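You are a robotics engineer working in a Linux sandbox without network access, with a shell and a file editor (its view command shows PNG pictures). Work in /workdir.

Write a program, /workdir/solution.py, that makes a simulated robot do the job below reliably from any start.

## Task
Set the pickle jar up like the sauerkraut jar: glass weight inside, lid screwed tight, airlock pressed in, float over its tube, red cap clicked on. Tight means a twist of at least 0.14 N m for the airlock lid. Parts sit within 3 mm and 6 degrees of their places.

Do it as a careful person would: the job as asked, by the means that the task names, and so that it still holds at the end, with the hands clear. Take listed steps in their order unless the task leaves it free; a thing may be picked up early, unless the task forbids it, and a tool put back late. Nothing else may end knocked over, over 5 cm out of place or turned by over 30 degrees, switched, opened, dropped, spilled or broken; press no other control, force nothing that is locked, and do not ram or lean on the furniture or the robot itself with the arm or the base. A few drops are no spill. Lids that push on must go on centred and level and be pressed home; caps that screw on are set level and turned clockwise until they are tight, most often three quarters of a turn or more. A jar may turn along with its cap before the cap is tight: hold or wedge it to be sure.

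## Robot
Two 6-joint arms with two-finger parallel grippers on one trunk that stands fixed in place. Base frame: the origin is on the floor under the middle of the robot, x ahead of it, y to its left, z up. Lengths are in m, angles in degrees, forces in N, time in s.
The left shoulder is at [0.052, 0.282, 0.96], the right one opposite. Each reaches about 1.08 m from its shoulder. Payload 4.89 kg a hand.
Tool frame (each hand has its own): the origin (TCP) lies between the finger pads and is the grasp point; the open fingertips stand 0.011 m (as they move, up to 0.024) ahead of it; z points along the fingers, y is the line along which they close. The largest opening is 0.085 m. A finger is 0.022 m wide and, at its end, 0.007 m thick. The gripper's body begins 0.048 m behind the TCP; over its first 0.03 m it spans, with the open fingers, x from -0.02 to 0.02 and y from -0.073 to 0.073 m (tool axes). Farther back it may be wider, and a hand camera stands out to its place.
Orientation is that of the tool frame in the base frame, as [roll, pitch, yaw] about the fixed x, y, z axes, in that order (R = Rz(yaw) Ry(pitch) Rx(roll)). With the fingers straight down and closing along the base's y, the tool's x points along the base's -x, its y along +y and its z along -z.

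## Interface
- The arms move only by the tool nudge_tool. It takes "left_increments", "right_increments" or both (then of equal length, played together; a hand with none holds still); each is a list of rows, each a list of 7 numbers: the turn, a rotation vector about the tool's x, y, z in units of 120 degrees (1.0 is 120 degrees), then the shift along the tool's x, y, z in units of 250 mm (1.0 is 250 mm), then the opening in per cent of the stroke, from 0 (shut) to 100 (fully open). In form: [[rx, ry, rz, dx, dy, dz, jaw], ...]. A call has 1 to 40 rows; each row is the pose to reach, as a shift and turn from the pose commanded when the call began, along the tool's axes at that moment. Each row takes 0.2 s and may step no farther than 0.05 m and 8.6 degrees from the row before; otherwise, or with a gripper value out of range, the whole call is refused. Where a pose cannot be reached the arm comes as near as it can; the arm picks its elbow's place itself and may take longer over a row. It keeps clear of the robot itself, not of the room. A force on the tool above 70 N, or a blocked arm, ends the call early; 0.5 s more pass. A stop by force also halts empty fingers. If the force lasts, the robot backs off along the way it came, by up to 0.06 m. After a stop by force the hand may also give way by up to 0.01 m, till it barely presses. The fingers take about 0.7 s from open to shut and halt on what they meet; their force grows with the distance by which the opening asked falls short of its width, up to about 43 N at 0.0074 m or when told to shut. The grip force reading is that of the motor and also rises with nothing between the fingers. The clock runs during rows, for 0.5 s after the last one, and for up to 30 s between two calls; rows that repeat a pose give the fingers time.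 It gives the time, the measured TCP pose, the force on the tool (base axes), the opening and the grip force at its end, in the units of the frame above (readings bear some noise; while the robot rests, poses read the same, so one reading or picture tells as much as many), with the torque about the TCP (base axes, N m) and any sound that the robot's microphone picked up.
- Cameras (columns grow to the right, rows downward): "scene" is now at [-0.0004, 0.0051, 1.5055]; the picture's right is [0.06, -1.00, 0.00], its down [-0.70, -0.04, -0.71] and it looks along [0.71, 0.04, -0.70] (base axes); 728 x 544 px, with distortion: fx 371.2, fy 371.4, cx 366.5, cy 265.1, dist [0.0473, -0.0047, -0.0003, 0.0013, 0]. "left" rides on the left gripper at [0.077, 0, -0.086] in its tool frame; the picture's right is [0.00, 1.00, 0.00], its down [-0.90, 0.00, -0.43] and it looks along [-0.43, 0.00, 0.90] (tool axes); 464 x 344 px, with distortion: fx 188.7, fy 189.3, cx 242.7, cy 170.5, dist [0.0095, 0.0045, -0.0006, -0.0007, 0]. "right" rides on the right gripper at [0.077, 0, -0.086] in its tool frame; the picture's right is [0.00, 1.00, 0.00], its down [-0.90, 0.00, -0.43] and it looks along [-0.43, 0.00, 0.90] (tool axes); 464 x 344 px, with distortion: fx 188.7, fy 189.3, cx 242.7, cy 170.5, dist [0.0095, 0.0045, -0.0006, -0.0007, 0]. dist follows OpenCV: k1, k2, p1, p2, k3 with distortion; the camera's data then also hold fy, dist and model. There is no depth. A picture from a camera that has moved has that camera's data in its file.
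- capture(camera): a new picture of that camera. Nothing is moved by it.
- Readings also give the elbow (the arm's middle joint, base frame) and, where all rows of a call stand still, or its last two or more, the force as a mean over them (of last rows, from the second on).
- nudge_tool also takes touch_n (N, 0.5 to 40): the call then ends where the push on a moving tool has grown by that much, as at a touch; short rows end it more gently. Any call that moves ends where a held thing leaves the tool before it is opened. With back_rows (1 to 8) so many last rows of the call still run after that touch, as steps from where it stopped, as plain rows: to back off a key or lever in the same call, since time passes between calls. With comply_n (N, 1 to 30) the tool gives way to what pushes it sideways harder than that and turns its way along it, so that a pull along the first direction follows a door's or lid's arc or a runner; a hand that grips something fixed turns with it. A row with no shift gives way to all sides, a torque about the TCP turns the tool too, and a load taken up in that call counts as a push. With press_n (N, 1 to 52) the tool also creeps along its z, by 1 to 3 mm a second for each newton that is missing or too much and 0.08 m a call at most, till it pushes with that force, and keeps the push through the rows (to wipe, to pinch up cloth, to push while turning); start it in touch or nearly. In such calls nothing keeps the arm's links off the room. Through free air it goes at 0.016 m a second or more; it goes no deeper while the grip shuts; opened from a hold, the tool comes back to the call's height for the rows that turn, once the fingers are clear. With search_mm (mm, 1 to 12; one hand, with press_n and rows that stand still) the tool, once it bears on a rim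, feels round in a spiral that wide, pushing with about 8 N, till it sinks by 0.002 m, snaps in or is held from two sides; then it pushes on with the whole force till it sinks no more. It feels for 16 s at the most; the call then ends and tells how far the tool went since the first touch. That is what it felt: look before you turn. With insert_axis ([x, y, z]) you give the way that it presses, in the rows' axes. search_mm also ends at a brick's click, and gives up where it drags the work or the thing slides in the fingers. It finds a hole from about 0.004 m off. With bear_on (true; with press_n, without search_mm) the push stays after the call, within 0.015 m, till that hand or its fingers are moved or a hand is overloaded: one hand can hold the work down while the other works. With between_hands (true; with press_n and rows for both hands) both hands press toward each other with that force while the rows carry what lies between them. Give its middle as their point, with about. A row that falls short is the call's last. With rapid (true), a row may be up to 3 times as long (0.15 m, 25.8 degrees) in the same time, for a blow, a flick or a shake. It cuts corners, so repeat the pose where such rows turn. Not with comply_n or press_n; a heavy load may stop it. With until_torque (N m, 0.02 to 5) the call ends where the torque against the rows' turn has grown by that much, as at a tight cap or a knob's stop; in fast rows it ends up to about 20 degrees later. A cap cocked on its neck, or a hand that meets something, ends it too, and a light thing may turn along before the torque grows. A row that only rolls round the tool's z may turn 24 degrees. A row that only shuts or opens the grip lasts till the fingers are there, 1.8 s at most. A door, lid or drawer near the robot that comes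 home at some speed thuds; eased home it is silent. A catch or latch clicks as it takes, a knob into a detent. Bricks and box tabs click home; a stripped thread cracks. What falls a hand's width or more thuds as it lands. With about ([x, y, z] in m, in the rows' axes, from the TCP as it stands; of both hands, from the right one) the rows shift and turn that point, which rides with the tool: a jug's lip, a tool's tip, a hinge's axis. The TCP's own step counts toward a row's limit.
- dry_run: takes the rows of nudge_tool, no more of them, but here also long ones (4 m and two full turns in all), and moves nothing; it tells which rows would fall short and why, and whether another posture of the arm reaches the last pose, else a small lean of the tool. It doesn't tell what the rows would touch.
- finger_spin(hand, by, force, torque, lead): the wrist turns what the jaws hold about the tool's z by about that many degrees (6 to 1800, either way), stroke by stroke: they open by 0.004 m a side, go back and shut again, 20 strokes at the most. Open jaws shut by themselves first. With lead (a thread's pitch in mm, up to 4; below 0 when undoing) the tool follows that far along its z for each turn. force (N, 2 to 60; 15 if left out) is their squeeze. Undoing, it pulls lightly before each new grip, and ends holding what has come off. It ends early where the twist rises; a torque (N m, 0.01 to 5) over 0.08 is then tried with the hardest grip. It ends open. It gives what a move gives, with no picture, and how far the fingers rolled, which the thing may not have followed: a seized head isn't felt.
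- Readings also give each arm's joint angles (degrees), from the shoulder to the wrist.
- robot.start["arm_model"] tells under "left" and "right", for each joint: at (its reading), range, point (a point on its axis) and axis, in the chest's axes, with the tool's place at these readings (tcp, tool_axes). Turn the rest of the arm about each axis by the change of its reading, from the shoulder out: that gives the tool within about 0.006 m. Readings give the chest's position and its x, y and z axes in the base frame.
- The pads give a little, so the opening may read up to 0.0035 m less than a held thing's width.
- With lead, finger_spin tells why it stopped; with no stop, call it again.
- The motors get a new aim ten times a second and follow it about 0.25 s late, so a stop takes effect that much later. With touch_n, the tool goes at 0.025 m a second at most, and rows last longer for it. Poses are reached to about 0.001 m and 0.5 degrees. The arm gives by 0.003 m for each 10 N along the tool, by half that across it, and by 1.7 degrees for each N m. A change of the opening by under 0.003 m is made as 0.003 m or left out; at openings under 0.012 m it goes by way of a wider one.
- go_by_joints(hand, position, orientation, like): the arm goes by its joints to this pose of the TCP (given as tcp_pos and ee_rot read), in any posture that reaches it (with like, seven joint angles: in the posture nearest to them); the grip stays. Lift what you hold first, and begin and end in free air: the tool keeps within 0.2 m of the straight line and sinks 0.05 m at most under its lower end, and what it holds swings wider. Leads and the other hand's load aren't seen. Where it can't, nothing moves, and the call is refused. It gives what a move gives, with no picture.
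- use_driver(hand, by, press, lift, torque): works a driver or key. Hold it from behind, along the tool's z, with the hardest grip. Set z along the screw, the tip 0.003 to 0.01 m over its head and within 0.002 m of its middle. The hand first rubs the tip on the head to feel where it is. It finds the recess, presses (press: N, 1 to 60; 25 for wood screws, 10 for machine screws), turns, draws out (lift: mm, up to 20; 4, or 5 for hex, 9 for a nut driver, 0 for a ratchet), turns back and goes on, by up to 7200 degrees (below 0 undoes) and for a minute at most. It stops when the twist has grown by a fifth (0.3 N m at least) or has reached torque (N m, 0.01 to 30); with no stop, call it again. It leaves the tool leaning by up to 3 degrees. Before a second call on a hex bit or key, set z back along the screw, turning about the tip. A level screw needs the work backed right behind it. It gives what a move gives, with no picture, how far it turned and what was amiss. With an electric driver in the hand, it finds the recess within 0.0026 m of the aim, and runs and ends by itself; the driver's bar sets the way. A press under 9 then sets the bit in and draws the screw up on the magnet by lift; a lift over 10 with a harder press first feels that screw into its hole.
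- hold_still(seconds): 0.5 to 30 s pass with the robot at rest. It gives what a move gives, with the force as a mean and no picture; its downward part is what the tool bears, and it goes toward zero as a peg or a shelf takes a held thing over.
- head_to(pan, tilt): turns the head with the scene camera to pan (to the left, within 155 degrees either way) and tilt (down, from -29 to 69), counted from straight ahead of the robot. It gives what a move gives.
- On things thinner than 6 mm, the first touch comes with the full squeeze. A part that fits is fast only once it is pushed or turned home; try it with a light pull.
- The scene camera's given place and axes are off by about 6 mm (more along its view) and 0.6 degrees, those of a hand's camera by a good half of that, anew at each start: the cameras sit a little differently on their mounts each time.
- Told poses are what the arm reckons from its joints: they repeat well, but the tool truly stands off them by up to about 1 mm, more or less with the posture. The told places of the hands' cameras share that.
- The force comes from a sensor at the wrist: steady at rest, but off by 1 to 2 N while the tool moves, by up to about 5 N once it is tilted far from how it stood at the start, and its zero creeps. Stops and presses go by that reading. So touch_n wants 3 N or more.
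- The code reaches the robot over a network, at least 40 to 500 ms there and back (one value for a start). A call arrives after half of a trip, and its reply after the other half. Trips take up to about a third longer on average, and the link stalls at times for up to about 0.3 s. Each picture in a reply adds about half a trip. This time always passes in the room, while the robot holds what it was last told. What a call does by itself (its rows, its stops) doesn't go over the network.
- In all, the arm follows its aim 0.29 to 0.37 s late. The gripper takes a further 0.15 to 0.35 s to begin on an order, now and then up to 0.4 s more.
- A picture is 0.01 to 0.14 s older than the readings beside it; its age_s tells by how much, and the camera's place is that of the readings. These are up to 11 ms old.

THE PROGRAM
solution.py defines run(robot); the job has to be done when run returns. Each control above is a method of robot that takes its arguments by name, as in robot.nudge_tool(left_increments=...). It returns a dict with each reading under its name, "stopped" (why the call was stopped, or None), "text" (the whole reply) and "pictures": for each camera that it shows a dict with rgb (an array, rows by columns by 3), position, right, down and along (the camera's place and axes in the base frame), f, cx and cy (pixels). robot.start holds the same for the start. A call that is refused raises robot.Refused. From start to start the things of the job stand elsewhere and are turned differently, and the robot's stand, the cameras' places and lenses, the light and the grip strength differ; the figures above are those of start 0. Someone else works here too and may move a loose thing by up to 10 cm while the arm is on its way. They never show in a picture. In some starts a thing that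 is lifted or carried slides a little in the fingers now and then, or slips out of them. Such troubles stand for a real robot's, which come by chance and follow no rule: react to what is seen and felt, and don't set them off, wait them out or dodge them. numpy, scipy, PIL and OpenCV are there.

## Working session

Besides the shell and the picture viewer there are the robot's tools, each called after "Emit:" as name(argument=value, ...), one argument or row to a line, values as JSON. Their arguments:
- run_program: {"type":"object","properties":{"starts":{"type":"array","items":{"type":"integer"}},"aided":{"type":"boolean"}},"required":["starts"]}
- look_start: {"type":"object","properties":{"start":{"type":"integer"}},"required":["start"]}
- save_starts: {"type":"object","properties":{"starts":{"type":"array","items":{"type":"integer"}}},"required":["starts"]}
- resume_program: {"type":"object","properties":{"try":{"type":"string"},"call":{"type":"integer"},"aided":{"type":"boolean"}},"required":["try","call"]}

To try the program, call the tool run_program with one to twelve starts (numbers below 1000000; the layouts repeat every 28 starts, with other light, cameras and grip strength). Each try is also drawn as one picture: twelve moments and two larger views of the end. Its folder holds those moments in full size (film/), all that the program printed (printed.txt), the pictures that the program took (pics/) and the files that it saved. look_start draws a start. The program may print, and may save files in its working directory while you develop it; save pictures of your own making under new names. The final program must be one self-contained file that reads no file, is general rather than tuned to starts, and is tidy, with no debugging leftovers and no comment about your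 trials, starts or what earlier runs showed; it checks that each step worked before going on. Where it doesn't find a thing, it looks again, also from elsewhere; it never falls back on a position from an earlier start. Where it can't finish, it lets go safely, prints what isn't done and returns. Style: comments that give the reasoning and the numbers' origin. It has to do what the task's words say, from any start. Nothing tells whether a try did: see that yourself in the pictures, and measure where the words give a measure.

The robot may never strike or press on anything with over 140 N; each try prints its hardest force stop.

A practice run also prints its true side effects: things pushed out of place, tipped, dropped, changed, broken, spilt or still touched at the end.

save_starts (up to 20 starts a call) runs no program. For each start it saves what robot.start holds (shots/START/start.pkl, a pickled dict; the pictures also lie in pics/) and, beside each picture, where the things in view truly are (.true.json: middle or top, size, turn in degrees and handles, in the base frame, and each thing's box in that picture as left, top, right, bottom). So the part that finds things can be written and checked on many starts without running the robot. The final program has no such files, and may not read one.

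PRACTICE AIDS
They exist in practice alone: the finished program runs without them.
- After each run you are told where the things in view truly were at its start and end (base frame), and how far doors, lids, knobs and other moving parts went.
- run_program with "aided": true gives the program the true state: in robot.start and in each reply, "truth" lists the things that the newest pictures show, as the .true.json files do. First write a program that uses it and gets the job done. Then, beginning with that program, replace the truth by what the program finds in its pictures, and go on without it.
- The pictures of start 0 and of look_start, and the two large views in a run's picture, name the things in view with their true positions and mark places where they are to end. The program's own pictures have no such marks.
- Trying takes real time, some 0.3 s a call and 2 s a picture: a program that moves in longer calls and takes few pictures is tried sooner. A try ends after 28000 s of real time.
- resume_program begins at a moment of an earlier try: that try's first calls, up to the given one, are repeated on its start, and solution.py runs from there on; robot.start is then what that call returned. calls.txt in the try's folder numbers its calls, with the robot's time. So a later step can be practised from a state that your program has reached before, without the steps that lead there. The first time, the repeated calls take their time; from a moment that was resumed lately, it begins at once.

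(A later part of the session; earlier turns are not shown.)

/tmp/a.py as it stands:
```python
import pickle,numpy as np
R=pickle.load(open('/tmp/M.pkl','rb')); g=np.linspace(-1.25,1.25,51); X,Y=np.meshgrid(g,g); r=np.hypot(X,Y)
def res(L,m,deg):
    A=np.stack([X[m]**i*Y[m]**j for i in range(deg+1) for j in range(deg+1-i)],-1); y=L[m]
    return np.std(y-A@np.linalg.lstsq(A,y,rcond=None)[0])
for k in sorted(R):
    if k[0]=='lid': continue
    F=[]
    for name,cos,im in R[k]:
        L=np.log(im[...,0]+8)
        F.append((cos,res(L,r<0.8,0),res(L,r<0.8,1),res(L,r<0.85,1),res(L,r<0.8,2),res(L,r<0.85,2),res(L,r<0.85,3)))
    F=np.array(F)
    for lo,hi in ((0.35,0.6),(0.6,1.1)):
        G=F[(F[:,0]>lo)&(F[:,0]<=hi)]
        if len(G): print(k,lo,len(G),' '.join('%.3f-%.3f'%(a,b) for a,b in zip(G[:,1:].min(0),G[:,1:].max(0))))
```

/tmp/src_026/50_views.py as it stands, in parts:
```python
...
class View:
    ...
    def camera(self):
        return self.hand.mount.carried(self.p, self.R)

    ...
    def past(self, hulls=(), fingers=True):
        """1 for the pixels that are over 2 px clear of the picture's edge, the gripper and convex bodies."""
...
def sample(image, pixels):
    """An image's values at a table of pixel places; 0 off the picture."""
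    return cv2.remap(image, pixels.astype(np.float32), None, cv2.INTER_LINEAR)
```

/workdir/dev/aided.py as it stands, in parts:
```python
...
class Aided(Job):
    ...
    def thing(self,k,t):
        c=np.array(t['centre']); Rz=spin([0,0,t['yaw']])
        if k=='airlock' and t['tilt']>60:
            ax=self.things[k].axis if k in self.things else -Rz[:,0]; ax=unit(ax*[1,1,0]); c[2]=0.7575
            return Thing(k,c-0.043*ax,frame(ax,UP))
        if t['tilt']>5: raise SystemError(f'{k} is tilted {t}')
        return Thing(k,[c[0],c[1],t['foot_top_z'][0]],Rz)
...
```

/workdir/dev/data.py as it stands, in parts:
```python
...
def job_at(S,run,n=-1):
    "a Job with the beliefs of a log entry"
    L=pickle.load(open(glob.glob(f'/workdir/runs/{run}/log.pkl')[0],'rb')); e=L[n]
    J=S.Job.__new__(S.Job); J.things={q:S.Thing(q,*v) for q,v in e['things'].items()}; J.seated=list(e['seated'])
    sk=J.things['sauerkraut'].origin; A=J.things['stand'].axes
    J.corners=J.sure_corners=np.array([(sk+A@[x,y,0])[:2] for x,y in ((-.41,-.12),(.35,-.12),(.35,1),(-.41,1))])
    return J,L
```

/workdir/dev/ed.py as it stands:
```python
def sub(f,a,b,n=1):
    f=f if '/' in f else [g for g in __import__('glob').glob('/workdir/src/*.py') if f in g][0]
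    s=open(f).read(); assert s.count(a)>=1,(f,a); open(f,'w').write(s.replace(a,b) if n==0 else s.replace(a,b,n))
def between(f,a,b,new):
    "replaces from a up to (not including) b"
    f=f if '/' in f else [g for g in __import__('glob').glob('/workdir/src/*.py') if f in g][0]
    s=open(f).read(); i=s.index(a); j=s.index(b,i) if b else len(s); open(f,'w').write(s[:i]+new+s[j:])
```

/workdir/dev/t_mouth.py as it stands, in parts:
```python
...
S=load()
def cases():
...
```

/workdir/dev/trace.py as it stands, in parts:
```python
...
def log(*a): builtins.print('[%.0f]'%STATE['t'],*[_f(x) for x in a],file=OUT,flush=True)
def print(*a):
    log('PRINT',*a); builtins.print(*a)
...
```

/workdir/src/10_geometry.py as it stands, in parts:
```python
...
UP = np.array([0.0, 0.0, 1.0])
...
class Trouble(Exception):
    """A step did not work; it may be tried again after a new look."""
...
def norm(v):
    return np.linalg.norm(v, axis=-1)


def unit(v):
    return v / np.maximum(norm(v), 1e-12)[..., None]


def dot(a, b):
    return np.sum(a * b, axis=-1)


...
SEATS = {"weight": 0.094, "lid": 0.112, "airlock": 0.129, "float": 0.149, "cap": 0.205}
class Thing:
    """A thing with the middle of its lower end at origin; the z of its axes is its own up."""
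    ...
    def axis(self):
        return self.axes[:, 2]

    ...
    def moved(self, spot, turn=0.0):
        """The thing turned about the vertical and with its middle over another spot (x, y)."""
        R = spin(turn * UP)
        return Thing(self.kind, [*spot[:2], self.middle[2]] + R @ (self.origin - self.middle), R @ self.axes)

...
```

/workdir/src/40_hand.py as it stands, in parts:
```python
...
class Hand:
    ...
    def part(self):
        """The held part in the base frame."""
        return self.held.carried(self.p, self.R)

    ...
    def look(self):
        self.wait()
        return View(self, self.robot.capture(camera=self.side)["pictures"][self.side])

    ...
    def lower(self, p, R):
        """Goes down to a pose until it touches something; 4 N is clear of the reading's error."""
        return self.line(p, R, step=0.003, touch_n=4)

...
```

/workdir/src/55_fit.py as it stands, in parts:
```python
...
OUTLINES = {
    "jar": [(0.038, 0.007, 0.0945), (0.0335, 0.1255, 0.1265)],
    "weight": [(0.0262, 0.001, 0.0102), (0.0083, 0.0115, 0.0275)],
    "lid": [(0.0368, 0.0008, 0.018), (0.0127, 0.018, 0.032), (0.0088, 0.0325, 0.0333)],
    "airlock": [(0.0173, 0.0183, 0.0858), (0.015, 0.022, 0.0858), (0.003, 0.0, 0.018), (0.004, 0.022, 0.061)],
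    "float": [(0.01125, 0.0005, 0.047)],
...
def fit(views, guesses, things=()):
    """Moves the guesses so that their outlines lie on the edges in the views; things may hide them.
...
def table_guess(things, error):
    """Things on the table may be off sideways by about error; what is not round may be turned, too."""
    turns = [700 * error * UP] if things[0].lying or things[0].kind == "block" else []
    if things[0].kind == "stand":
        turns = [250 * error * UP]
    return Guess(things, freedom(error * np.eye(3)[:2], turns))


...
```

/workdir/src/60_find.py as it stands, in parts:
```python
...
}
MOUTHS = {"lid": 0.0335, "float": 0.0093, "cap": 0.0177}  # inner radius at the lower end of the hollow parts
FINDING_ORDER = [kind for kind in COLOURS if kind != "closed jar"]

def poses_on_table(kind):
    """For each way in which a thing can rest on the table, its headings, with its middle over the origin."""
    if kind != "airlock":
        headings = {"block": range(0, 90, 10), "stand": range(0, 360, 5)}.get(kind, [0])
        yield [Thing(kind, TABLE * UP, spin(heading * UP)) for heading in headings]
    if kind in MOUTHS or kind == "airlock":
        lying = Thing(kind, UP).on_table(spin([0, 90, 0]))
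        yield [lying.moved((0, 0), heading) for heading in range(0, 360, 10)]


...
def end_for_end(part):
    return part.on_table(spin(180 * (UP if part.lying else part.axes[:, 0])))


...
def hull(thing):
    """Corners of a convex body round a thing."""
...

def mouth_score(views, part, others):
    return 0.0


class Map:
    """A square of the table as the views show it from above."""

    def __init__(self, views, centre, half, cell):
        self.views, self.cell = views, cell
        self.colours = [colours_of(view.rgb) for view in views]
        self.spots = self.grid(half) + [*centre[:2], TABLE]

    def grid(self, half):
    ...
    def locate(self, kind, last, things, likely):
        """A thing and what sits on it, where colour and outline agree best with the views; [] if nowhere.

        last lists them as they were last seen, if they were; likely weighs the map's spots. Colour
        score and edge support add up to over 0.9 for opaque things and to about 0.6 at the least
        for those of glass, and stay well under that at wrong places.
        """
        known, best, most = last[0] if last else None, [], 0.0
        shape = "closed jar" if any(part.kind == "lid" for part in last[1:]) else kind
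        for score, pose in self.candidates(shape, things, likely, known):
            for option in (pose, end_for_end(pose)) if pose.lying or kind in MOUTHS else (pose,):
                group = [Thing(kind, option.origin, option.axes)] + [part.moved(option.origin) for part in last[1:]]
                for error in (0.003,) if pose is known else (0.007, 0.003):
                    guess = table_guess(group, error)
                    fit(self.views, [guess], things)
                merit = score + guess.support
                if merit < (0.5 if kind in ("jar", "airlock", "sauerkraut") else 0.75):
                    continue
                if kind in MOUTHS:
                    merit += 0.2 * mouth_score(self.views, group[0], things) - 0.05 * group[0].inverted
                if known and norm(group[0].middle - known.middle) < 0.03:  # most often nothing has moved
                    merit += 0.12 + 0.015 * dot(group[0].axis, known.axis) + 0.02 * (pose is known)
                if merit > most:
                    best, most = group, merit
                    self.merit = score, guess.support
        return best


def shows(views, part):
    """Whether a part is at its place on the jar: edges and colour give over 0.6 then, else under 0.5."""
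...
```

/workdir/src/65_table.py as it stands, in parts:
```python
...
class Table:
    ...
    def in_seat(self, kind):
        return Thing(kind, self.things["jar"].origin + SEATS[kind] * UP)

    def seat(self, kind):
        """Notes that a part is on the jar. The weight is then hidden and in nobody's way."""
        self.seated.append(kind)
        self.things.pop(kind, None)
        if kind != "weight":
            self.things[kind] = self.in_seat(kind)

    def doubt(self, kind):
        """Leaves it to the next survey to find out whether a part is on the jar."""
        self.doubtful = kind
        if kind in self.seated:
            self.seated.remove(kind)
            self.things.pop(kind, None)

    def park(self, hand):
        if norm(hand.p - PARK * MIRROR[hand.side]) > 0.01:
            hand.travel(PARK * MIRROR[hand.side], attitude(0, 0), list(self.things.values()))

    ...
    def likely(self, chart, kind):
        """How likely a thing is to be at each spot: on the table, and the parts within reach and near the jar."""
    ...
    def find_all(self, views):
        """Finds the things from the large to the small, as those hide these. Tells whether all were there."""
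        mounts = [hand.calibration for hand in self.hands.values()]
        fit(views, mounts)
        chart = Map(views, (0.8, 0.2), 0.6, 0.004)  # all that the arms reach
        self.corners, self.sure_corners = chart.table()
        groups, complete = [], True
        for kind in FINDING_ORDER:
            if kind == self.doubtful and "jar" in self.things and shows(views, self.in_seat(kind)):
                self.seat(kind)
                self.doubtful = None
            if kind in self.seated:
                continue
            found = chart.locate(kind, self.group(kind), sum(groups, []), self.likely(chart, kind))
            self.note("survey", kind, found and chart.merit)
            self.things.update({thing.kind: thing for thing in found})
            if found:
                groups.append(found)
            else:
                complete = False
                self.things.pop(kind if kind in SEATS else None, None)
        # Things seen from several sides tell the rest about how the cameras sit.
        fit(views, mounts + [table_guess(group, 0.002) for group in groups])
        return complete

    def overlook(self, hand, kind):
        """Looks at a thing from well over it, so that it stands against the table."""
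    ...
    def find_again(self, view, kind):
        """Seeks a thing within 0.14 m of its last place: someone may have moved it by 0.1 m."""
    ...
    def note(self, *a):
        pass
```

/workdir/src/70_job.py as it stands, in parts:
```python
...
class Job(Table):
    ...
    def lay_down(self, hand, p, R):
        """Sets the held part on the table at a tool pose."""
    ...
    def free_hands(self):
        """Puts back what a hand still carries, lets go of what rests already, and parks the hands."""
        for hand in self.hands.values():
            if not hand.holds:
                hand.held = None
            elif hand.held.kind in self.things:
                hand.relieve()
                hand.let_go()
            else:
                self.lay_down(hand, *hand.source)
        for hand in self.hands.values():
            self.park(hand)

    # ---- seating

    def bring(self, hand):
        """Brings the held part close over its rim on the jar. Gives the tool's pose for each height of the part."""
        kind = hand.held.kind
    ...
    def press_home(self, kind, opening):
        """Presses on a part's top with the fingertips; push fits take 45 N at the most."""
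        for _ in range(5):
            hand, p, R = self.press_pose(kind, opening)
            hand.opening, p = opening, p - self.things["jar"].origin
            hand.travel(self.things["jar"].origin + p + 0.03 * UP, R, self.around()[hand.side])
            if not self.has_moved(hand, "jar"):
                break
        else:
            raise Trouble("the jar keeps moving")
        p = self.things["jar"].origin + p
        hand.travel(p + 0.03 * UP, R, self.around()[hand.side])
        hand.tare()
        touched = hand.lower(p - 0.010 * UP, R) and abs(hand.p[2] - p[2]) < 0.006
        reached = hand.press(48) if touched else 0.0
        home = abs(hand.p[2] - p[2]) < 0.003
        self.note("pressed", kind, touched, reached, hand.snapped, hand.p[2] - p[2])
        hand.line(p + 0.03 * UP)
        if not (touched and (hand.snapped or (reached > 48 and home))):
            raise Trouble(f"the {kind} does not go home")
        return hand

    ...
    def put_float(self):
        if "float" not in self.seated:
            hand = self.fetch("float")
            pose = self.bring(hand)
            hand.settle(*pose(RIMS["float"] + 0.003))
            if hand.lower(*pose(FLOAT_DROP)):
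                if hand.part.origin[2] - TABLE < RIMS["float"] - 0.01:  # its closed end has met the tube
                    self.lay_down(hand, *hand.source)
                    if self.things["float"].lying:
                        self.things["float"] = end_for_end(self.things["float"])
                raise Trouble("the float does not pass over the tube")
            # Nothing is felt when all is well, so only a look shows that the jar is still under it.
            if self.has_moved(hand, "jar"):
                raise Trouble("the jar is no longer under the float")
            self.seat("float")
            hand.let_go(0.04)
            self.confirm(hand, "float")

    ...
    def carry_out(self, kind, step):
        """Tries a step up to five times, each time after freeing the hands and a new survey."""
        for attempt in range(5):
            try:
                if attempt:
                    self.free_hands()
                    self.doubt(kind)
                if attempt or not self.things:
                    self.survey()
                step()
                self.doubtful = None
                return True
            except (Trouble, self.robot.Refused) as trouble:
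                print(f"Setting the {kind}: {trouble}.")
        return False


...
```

```bash
cd /workdir && python3 - <<'E'
import sys; sys.path.insert(0,'dev')
from ed import *
between('find','''def mouth_score(''','''class Map:''','''def right_way_round(views, part, others):
    """From -1 to 1, how well close views bear out that a float's or cap's open end is at its origin.

    A closed end is flat, so its log brightness keeps within 0.04 (rms) of an even slope, or within
    0.05 (float) or 0.13 (cap) while it stands in the gripper's shadow. A hollow gives twice that.
    """
    limit = 0.06 if part.lying else {"float": 0.11, "cap": 0.18}[part.kind]
    disc = np.array([(x, y, 1) for x in np.linspace(-1, 1, 15) for y in np.linspace(-1, 1, 15) if x * x + y * y <= 1])
    face = 0.8 * OUTLINES[part.kind][0][0] * disc[:, :2] @ part.axes[:, :2].T
    for view in views:
        for end, sign in ((part.origin, 1), (part.origin + part.length * part.axis, -1)):
            sight, pixels = end - view.camera.origin, view.pixels(end + face)[None]
            if norm(sight) < 0.25 and sign * dot(unit(sight), part.axis) > 0.35:
                free = sample(view.past([hull(other) for other in others]), pixels)[0] > 0.99
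                if free.mean() > 0.7:
                    light = np.log(sample(view.rgb[..., 0], pixels)[0, free] + 8)
                    uneven = np.std(light - disc[free] @ np.linalg.lstsq(disc[free], light, rcond=None)[0])
                    return sign * np.clip(math.log(uneven / limit + 1e-3) / 0.5, -1, 1)
    return 0.0


''')
sub('find','''MOUTHS = {"lid": 0.0335, "float": 0.0093, "cap": 0.0177}  # inner radius at the lower end of the hollow parts
''','')
sub('find','''    if kind in MOUTHS or kind == "airlock":''','''    if kind in ("airlock", "float", "cap"):''')
between('find','''            for option in (pose, end_for_end(pose))''','''                if merit > most:''','''            for option in (pose, end_for_end(pose)) if kind in ("lid", "airlock", "float", "cap") else (pose,):
                group = [Thing(kind, option.origin, option.axes)] + [part.moved(option.origin) for part in last[1:]]
                for error in (0.003,) if pose is known else (0.007, 0.003):
                    guess = table_guess(group, error)
                    fit(self.views, [guess], things)
                merit = score + guess.support
                if merit < (0.5 if kind in ("jar", "airlock", "sauerkraut") else 0.75):
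                    continue
                if kind in ("float", "cap"):
                    merit += 0.1 * right_way_round(self.views, group[0], things)
                if known and norm(group[0].middle - known.middle) < 0.03:  # most often nothing has moved
                    merit += 0.12 + 0.015 * dot(group[0].axis, known.axis) + 0.02 * (pose is known)
                elif group[0].inverted:
                    merit -= 0.03
''')
between('table','''        for kind in FINDING_ORDER:''','''        # Things seen from several sides''','''        for kind in FINDING_ORDER:
            if kind in self.seated and kind != self.doubtful:
                continue
            found = []
            if kind in self.seated and not shows(views, self.in_seat(kind)):
                self.unseat(kind)
            if kind not in self.seated:
                found = chart.locate(kind, self.group(kind), sum(groups, []), self.likely(chart, kind))
                self.note("survey", kind, found and chart.merit)
            if found:
                self.things.update({thing.kind: thing for thing in found})
                groups.append(found)
            elif kind == self.doubtful and "jar" in self.things and shows(views, self.in_seat(kind)):
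                self.seat(kind)
            else:
                complete = False
                if kind in SEATS:
                    self.things.pop(kind, None)
''')
between('table','''    def seat(self, kind):''','''    def park(''','''    def seat(self, kind):
        """Notes that a part is on the jar. The weight is then hidden and in nobody's way."""
        self.unseat(kind)
        self.seated.append(kind)
        if kind != "weight":
            self.things[kind] = self.in_seat(kind)

    def unseat(self, kind):
        """Forgets where a part is."""
        self.seated = [part for part in self.seated if part != kind]
        self.things.pop(kind, None)

''')
sub('job','''                    self.doubt(kind)
''','''                    self.doubtful = kind
''')
sub('job','''        touched = hand.lower(p - 0.010 * UP, R) and abs(hand.p[2] - p[2]) < 0.006
''','''        touched = hand.lower(p - 0.010 * UP, R) and -0.006 < hand.p[2] - p[2] < 0.010
''')
sub('job','''        if not (touched and (hand.snapped or (reached > 48 and home))):
            raise''','''        if not touched:
            self.unseat(kind)
        if not (touched and (hand.snapped or (reached > 48 and home))):
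            raise''')
between('job','''                    self.lay_down(hand, *hand.source)
                    if self.things["float"].lying:''','''            self.seat("float")''','''                    self.lay_down(hand, *hand.source)
                    self.things["float"] = end_for_end(self.things["float"])
                raise Trouble("the float does not pass over the tube")
            # Nothing is felt when all is well, so only a look can show that the jar has been moved.
            last = self.things["jar"].origin
            if self.find_again(hand.look(), "jar") and norm(self.things["jar"].origin - last) > 0.01:
                raise Trouble("the jar is no longer under the float")
''')
E
cat > dev/t_pose.py <<'E'
"close looks and surveys at parts in all poses: is the right pose found?"
import sys; sys.path.insert(0,'/workdir/dev')
from t_mouth import *
from multiprocessing import Pool
import t_mouth
S.MOUTHS=('lid','float','cap')
def one(c):
    name,v,th,e=c; out=[]
    for start in (th,S.end_for_end(th)):
        J,_=job_at(S,name,5+1); J.things={q:S.Thing(q,*x) for q,x in e['things'].items()}; J.seated=list(e['seated']); J.things[th.kind]=S.Thing(th.kind,start.origin+[.001,-.001,0],start.axes)
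        ok=J.find_again(v,th.kind); t=J.things[th.kind]
        out.append('lost' if not ok else 'ok' if t.axis@th.axis>0.98 and S.norm(t.middle-th.middle)<0.003 else 'flip' if t.axis@th.axis<-0.9 else 'off')
    return th.kind,'ly' if th.lying else 'inv' if th.inverted else 'up',tuple(out),name[-2:]+'@'+e['tag'].split()[0]
C=list(cases())
def go(i): return one(C[i])
R=Pool(2).map(go,range(len(C))); D={}
for k,p,o,n in R: D.setdefault((k,p),{}).setdefault(o,[]).append(n)
for k in sorted(D): print(k,{o:(len(n) if o==('ok','ok') else n) for o,n in D[k].items()})
E
time python3 dev/t_pose.py
```

```text
('cap', 'inv') {('ok', 'ok'): 3}
('cap', 'ly') {('ok', 'flip'): ['82@227', '83@201', '85@174', '86@186', '87@202'], ('ok', 'ok'): 31, ('lost', 'lost'): ['83@216'], ('off', 'off'): ['87@243']}
('cap', 'up') {('ok', 'ok'): 20}
('float', 'inv') {('off', 'off'): ['70@589'], ('ok', 'flip'): ['70@719', '70@851', '70@985'], ('ok', 'ok'): 4}
('float', 'ly') {('ok', 'flip'): ['82@126', '86@109'], ('ok', 'ok'): 25}
('float', 'up') {('ok', 'ok'): 23, ('ok', 'flip'): ['74@642']}
('lid', 'inv') {('ok', 'ok'): 36, ('lost', 'lost'): ['83@288']}
('lid', 'up') {('ok', 'ok'): 30}
real	1m45.781s
user	3m17.926s
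sys	0m5.646s
```

```bash
cd /workdir; wc -l src/*.py dev/*.py; ls; cat src/10_geometry.py src/20_arm.py
```

```text
   187 src/10_geometry.py
   106 src/20_arm.py
   316 src/30_plan.py
   139 src/40_hand.py
    63 src/50_views.py
   208 src/55_fit.py
   228 src/60_find.py
   181 src/65_table.py
   296 src/70_job.py
   100 dev/aided.py
    79 dev/base.py
    13 dev/brief.py
    94 dev/data.py
    30 dev/e1.py
    30 dev/e2.py
    27 dev/e3.py
    26 dev/e4.py
    17 dev/e5.py
    18 dev/e6.py
    15 dev/e7.py
    42 dev/e8.py
    38 dev/e9.py
     7 dev/ed.py
    51 dev/exp.py
    22 dev/faults.py
    32 dev/fixed.py
    39 dev/meas.py
    16 dev/survey.py
    11 dev/survey2.py
    11 dev/t_after.py
    34 dev/t_close.py
    30 dev/t_fallen.py
    34 dev/t_find.py
    17 dev/t_grip.py
    30 dev/t_held.py
    32 dev/t_look.py
    33 dev/t_mouth.py
    25 dev/t_plan.py
    18 dev/t_pose.py
    26 dev/t_relay.py
    41 dev/t_rims.py
    26 dev/t_sits.py
    16 dev/t_slide.py
    35 dev/t_stem.py
    15 dev/t_table.py
    39 dev/tipover.py
    39 dev/tools.py
    61 dev/trace.py
    25 dev/why.py
  3018 total
__pycache__
dev
e0r.npy
kin0.py
m1.py
mont.py
pics
runs
shots
solution.py
src
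start0
summ.py
v
"""Sets the pickle jar up like the sauerkraut jar: weight, lid, airlock, float, cap.

Every part is a solid of revolution of known size. The hand cameras find the parts by
colour and place them by fitting their outlines; a small planner picks hand, grip and way
from a model of the arms and of all that stands on the table. Lengths are in m, angles in
degrees, forces in N; places are in the robot's base frame unless a comment says otherwise.
"""
import heapq
import math
import re

import cv2
import numpy as np
from scipy.spatial.transform import Rotation

UP = np.array([0.0, 0.0, 1.0])
TABLE = 0.74  # height of the table top


class Trouble(Exception):
    """A step did not work; it may be tried again after a new look."""


# ---------------------------------------------------------------- geometry

def norm(v):
    return np.linalg.norm(v, axis=-1)


def unit(v):
    return v / np.maximum(norm(v), 1e-12)[..., None]


def dot(a, b):
    return np.sum(a * b, axis=-1)


def ramp(values, none, full):
    """0 up to none, 1 from full on, and evenly rising between."""
    return np.clip((values - none) / (full - none), 0, 1)


def spin(vector):
    """The rotation about a vector by its length in degrees."""
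    return Rotation.from_rotvec(vector, degrees=True).as_matrix()


def angle_between(a, b):
    return math.degrees(math.acos(np.clip(dot(a, b), -1, 1)))


def attitude(yaw, tilt):
    """Tool axes whose fingers close level and lean from straight down towards the heading yaw.

    With a positive tilt the hand's camera hangs below the gripper, with a negative one above.
    """
    yaw, tilt = np.broadcast_arrays(np.radians(yaw), np.radians(tilt))
    y = np.stack([-np.sin(yaw), np.cos(yaw), 0 * yaw], -1)
    z = np.stack([np.sin(tilt) * np.cos(yaw), np.sin(tilt) * np.sin(yaw), -np.cos(tilt)], -1)
    return np.stack([np.cross(y, z), y, z], -1)


def frame(axis, x=(1.0, 0.0, 0.0)):
    """Axes whose z is the given axis and whose x lies as near to the given x as it can."""
    y = unit(np.cross(axis, x))
    return np.stack([np.cross(y, axis), y, axis], -1)


# ---------------------------------------------------------------- the things

# Outer shapes as stacked cylinders (radius, from, to) along each thing's axis, measured in
# close pictures of the parts. The lid's wings count as a cylinder as wide as they reach.
SHAPES = {
    "jar": [(0.041, 0.0, 0.110), (0.034, 0.110, 0.126)],
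    "weight": [(0.027, 0.0, 0.010), (0.009, 0.010, 0.028)],
    "lid": [(0.037, 0.0, 0.018), (0.029, 0.018, 0.033)],
    "airlock": [(0.0175, 0.017, 0.086), (0.005, 0.0, 0.017)],
    "float": [(0.0115, 0.0, 0.047)],
    "cap": [(0.0205, 0.0, 0.012)],
    "sauerkraut": [(0.041, 0.0, 0.146), (0.0205, 0.146, 0.217)],
    "closed jar": [(0.041, 0.0, 0.112), (0.037, 0.112, 0.130)],
    "moved jar": [(0.141, -0.25, 0.0)],  # where the jar may have been moved to, under its top
    "idle hand": [(0.11, -0.02, 0.40)],  # round the other gripper, its camera and its wrist
}
JAR_MOUTH = 0.030  # inner radius of the jar's neck
STEM = 0.009  # width of the airlock's stem
BLOCK = np.array([0.070, 0.070, 0.028])  # the drying block
# The leaflet's stand: half depth and half width of its base plate, and the top edge (x, z) of
# the board that leans over the plate from its +x side.
STAND_DEPTH, STAND_WIDTH, STAND_TOP = 0.0965, 0.21, (-0.06, 0.265)

# Height of each part's lower end over the table once it is in its place, as on the
# sauerkraut jar; the weight lies on the pickles.
SEATS = {"weight": 0.094, "lid": 0.112, "airlock": 0.129, "float": 0.149, "cap": 0.205}


class Thing:
    """A thing with the middle of its lower end at origin; the z of its axes is its own up."""

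    def __init__(self, kind, origin, axes=np.eye(3)):
        self.kind, self.origin, self.axes = kind, np.array(origin, float), np.array(axes, float)

    @property
    def axis(self):
        return self.axes[:, 2]

    @property
    def lying(self):
        return abs(self.axis[2]) < 0.5

    @property
    def inverted(self):
        return self.axis[2] < -0.5

    @property
    def heading(self):
        """Where its top points while it lies on its side."""
        return math.degrees(math.atan2(self.axis[1], self.axis[0]))

    @property
    def length(self):
        return max(top for _, _, top in SHAPES[self.kind]) if self.kind in SHAPES else 0.0

    @property
    def middle(self):
        return self.origin + self.axis * self.length / 2

    @property
    def waist(self):
        """The middle of its widest piece."""
        _, low, high = SHAPES[self.kind][0]
        return self.origin + self.axis * (low + high) / 2

    def on_table(self, turn=np.eye(3)):
        """The thing turned about its waist, and then set as low as the table lets it."""
        thing = Thing(self.kind, self.waist + turn @ (self.origin - self.waist), turn @ self.axes)
        thing.origin[2] += TABLE - min(thing.origin[2] + z * thing.axis[2] - radius * norm(thing.axis[:2])
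                                       for radius, *ends in SHAPES[self.kind] for z in ends)
        return thing

    def moved(self, spot, turn=0.0):
        """The thing turned about the vertical and with its middle over another spot (x, y)."""
        R = spin(turn * UP)
        return Thing(self.kind, [*spot[:2], self.middle[2]] + R @ (self.origin - self.middle), R @ self.axes)

    def carried(self, p, R):
        """The thing in the base frame, if it is given in the frame of a tool at p, R."""
        return Thing(self.kind, p + R @ self.origin, R @ self.axes)

    def seen_from(self, p, R):
        """The thing in the frame of a tool at p, R."""
        return Thing(self.kind, R.T @ (self.origin - p), R.T @ self.axes)

    def distance(self, points):
        """How far points are outside the thing; never more than they truly are."""
        x, y, z = np.moveaxis((points - self.origin) @ self.axes, -1, 0)
        if self.kind == "block":
            return outside(abs(x) - BLOCK[0] / 2, abs(y) - BLOCK[1] / 2, z - BLOCK[2])
        if self.kind == "stand":
            top_x, top_z = STAND_TOP
            slopes = []
            for side in (-1, 1):
                run = STAND_DEPTH - side * top_x
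                slopes.append(((side * x - STAND_DEPTH) * top_z + z * run) / math.hypot(top_z, run))
            return outside(np.maximum(np.maximum(*slopes), z - top_z), abs(y) - STAND_WIDTH)
        r = np.hypot(x, y)
        solid = np.min([outside(r - radius, np.maximum(low - z, z - high))
                        for radius, low, high in SHAPES[self.kind]], axis=0)
        if self.kind == "jar":  # open down to the pickles
            return np.maximum(solid, np.minimum(JAR_MOUTH - r, z - SEATS["weight"]))
        return solid

    def spheres(self):
        """Points on the thing's rims, as spheres (x, y, z, radius) without size."""
        t = np.radians(np.arange(0, 360, 30))
        rims = [np.stack([radius * np.cos(t), radius * np.sin(t), z + 0 * t], -1)
                for radius, low, high in SHAPES[self.kind] for z in (low, high)]
        points = self.origin + np.concatenate(rims) @ self.axes.T
        return np.concatenate([points, np.zeros((len(points), 1))], -1)


def outside(*excesses):
    """Signed distance to a box-like body, from how far a point exceeds each pair of its faces."""
    return (np.sqrt(sum(np.maximum(e, 0) ** 2 for e in excesses))
            + np.minimum(np.max(excesses, axis=0), 0))


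# ---------------------------------------------------------------- the arms' model

# From robot.start["arm_model"], for the right arm; the left one is its mirror image.
ARM_BASE = np.array([0.06, -0.42, 0.96])
UPPER_ARM, FOREARM, WRIST_LINK, TOOL_LENGTH = 0.425, 0.392, 0.100, 0.242
SHOULDER_OFFSET, FOREARM_OFFSET, WRIST_OFFSET = 0.138, 0.007, 0.134  # beside the arm's plane
# Joint ranges to plan in: a few degrees inside the true ones, and clear of the stretched elbow
# and the stretched wrist, where small moves of the tool take large moves of the joints.
JOINT_LOW = np.array([-40.0, -60.0, 12.0, -20.0, 20.0, -171.0])
JOINT_HIGH = np.array([80.0, 108.0, 150.0, 230.0, 160.0, 171.0])
MIRROR = {"right": np.ones(3), "left": np.array([1.0, -1.0, 1.0])}
FULLY_OPEN = 0.085
PAD = 0.011  # half the width of a finger pad


def joints_for(side, p, R):
    """Joint angles (elbow up, as at the start) for tool poses; NaN where there are none."""
    m = MIRROR[side]
    x, z = R[..., 0] * m, R[..., 2] * m
    wrist = p * m - TOOL_LENGTH * z - ARM_BASE
    with np.errstate(invalid="ignore"):
        pan = np.arctan2(wrist[..., 1], wrist[..., 0]) - np.arcsin(WRIST_OFFSET / norm(wrist[..., :2]))
        ahead = np.stack([np.cos(pan), np.sin(pan), 0 * pan], -1)
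        pitch = np.arctan2(-dot(z, ahead), -z[..., 2])
        link = np.cos(pitch)[..., None] * ahead - np.sin(pitch)[..., None] * UP
        reach = wrist - WRIST_LINK * link
        out, rise = dot(reach, ahead), reach[..., 2]
        elbow = np.arccos((out**2 + rise**2 - UPPER_ARM**2 - FOREARM**2) / (2 * UPPER_ARM * FOREARM))
        lift = np.arctan2(out, rise) - np.arctan2(FOREARM * np.sin(elbow), UPPER_ARM + FOREARM * np.cos(elbow))
        swing = np.arccos(dot(z, np.cross(UP, ahead)))
        roll = np.arctan2(dot(np.cross(x, link), z), -dot(link, x))
    return np.degrees(np.stack(np.broadcast_arrays(pan, lift, elbow, lift + elbow - pitch, swing, roll), -1))


def in_range(q):
    return np.all((q >= JOINT_LOW) & (q <= JOINT_HIGH), axis=-1)


def arm_pose(side, q):
    """Tool place, tool axes and the corners of the arm's links for joint angles."""
    pan, lift, elbow, bend, swing, roll = np.moveaxis(np.radians(q)[..., None], -2, 0)
    ahead = np.concatenate([np.cos(pan), np.sin(pan), 0 * pan], -1)
    beside = np.cross(UP, ahead)
    pitch = lift + elbow - bend
    link = np.cos(pitch) * ahead - np.sin(pitch) * UP
    z = np.cos(swing) * beside + np.sin(swing) * np.cross(beside, link)
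    x = -np.cos(roll) * link - np.sin(roll) * np.cross(z, link)
    upper = UPPER_ARM * (np.sin(lift) * ahead + np.cos(lift) * UP)
    lower = upper + FOREARM * (np.sin(lift + elbow) * ahead + np.cos(lift + elbow) * UP)
    wrist = lower + WRIST_OFFSET * beside
    corners = [SHOULDER_OFFSET * beside, upper + SHOULDER_OFFSET * beside, upper + FOREARM_OFFSET * beside,
               lower + FOREARM_OFFSET * beside, wrist, wrist + WRIST_LINK * link]
    m = MIRROR[side]
    corners = (np.stack(corners, -2) + ARM_BASE) * m
    x, z = x * m, z * m
    return corners[..., -1, :] + TOOL_LENGTH * z, np.stack([x, np.cross(z, x), z], -1), corners


def arm_spheres(side, q):
    """Spheres (x, y, z, radius) round the links; the joint housings reach past the corners."""
    corners = arm_pose(side, q)[2]
    spheres = []
    for link, radius, shares in ((0, 0.062, np.linspace(0.2, 1, 7)), (1, 0.066, (-0.1, 0.5, 1.0)),
                                 (2, 0.046, np.linspace(0.1, 0.9, 8)), (3, 0.046, (-0.12, 0.15, 0.5)),
                                 (4, 0.046, (-0.2, 0.15, 0.5))):
        a, b = corners[..., link, None, :], corners[..., link + 1, None, :]
        centres = a + np.array(shares)[:, None] * (b - a)
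        spheres.append(np.concatenate([centres, np.full(centres.shape[:-1] + (1,), radius)], -1))
    return np.concatenate(spheres, -2)


def fingertip(gap):
    """How far the fingertips stand ahead of the TCP: they swing on links 57.5 mm long."""
    return math.sqrt(0.0575**2 - (gap / 2 - 0.0055) ** 2) - 0.033


def pad_spheres(gap):
    """Points on the two finger pads in the tool frame, as spheres without size."""
    return np.array([(x, side * (gap / 2 + y), fingertip(gap) - z, 0.0) for side in (-1, 1)
                     for x in np.linspace(-PAD, PAD, 5) for y in (0.0, 0.008) for z in (0.0, 0.012, 0.028)])


def hand_spheres(gap):
    """Spheres round the rest of the hand in the tool frame: knuckles, body, plug and camera."""
    half, tip = gap / 2, fingertip(gap)
    knuckle = [(0.007, half + 0.012, tip - 0.040, 0.008), (0.007, half + 0.024, tip - 0.051, 0.009),
               (0.006, half / 2 + 0.041, tip - 0.072, 0.010), (0.006, 0.060, -0.080, 0.012),
               (0.013, half / 2 + 0.011, tip / 2 - 0.062, 0.007)]
    spheres = [(i * x, j * y, z, r) for x, y, z, r in knuckle for i in (-1, 1) for j in (-1, 1)]
    spheres += [(0, 0, z, 0.044) for z in (-0.100, -0.130, -0.160, -0.190, -0.225, -0.260)]
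    return np.array(spheres + [(0.083, 0, -0.098, 0.022), (0.056, 0, -0.113, 0.014), (-0.044, 0, -0.102, 0.022)])


def placed(spheres, p, R):
    """Spheres of the tool frame in the base frame, for each tool pose."""
    centres = p[..., None, :] + spheres[:, :3] @ np.swapaxes(R, -1, -2)
    return np.concatenate([centres, np.broadcast_to(spheres[:, 3:], centres.shape[:-1] + (1,))], -1)


def room_for(spheres, things, floor=TABLE):
    """The least distance from each set of spheres to the things and to the table top."""
    centres, radii = spheres[..., :3], spheres[..., 3]
    gaps = [centres[..., 2] - floor] + [thing.distance(centres) for thing in things]
    return np.min(np.min(gaps, axis=0) - radii, axis=-1)
```

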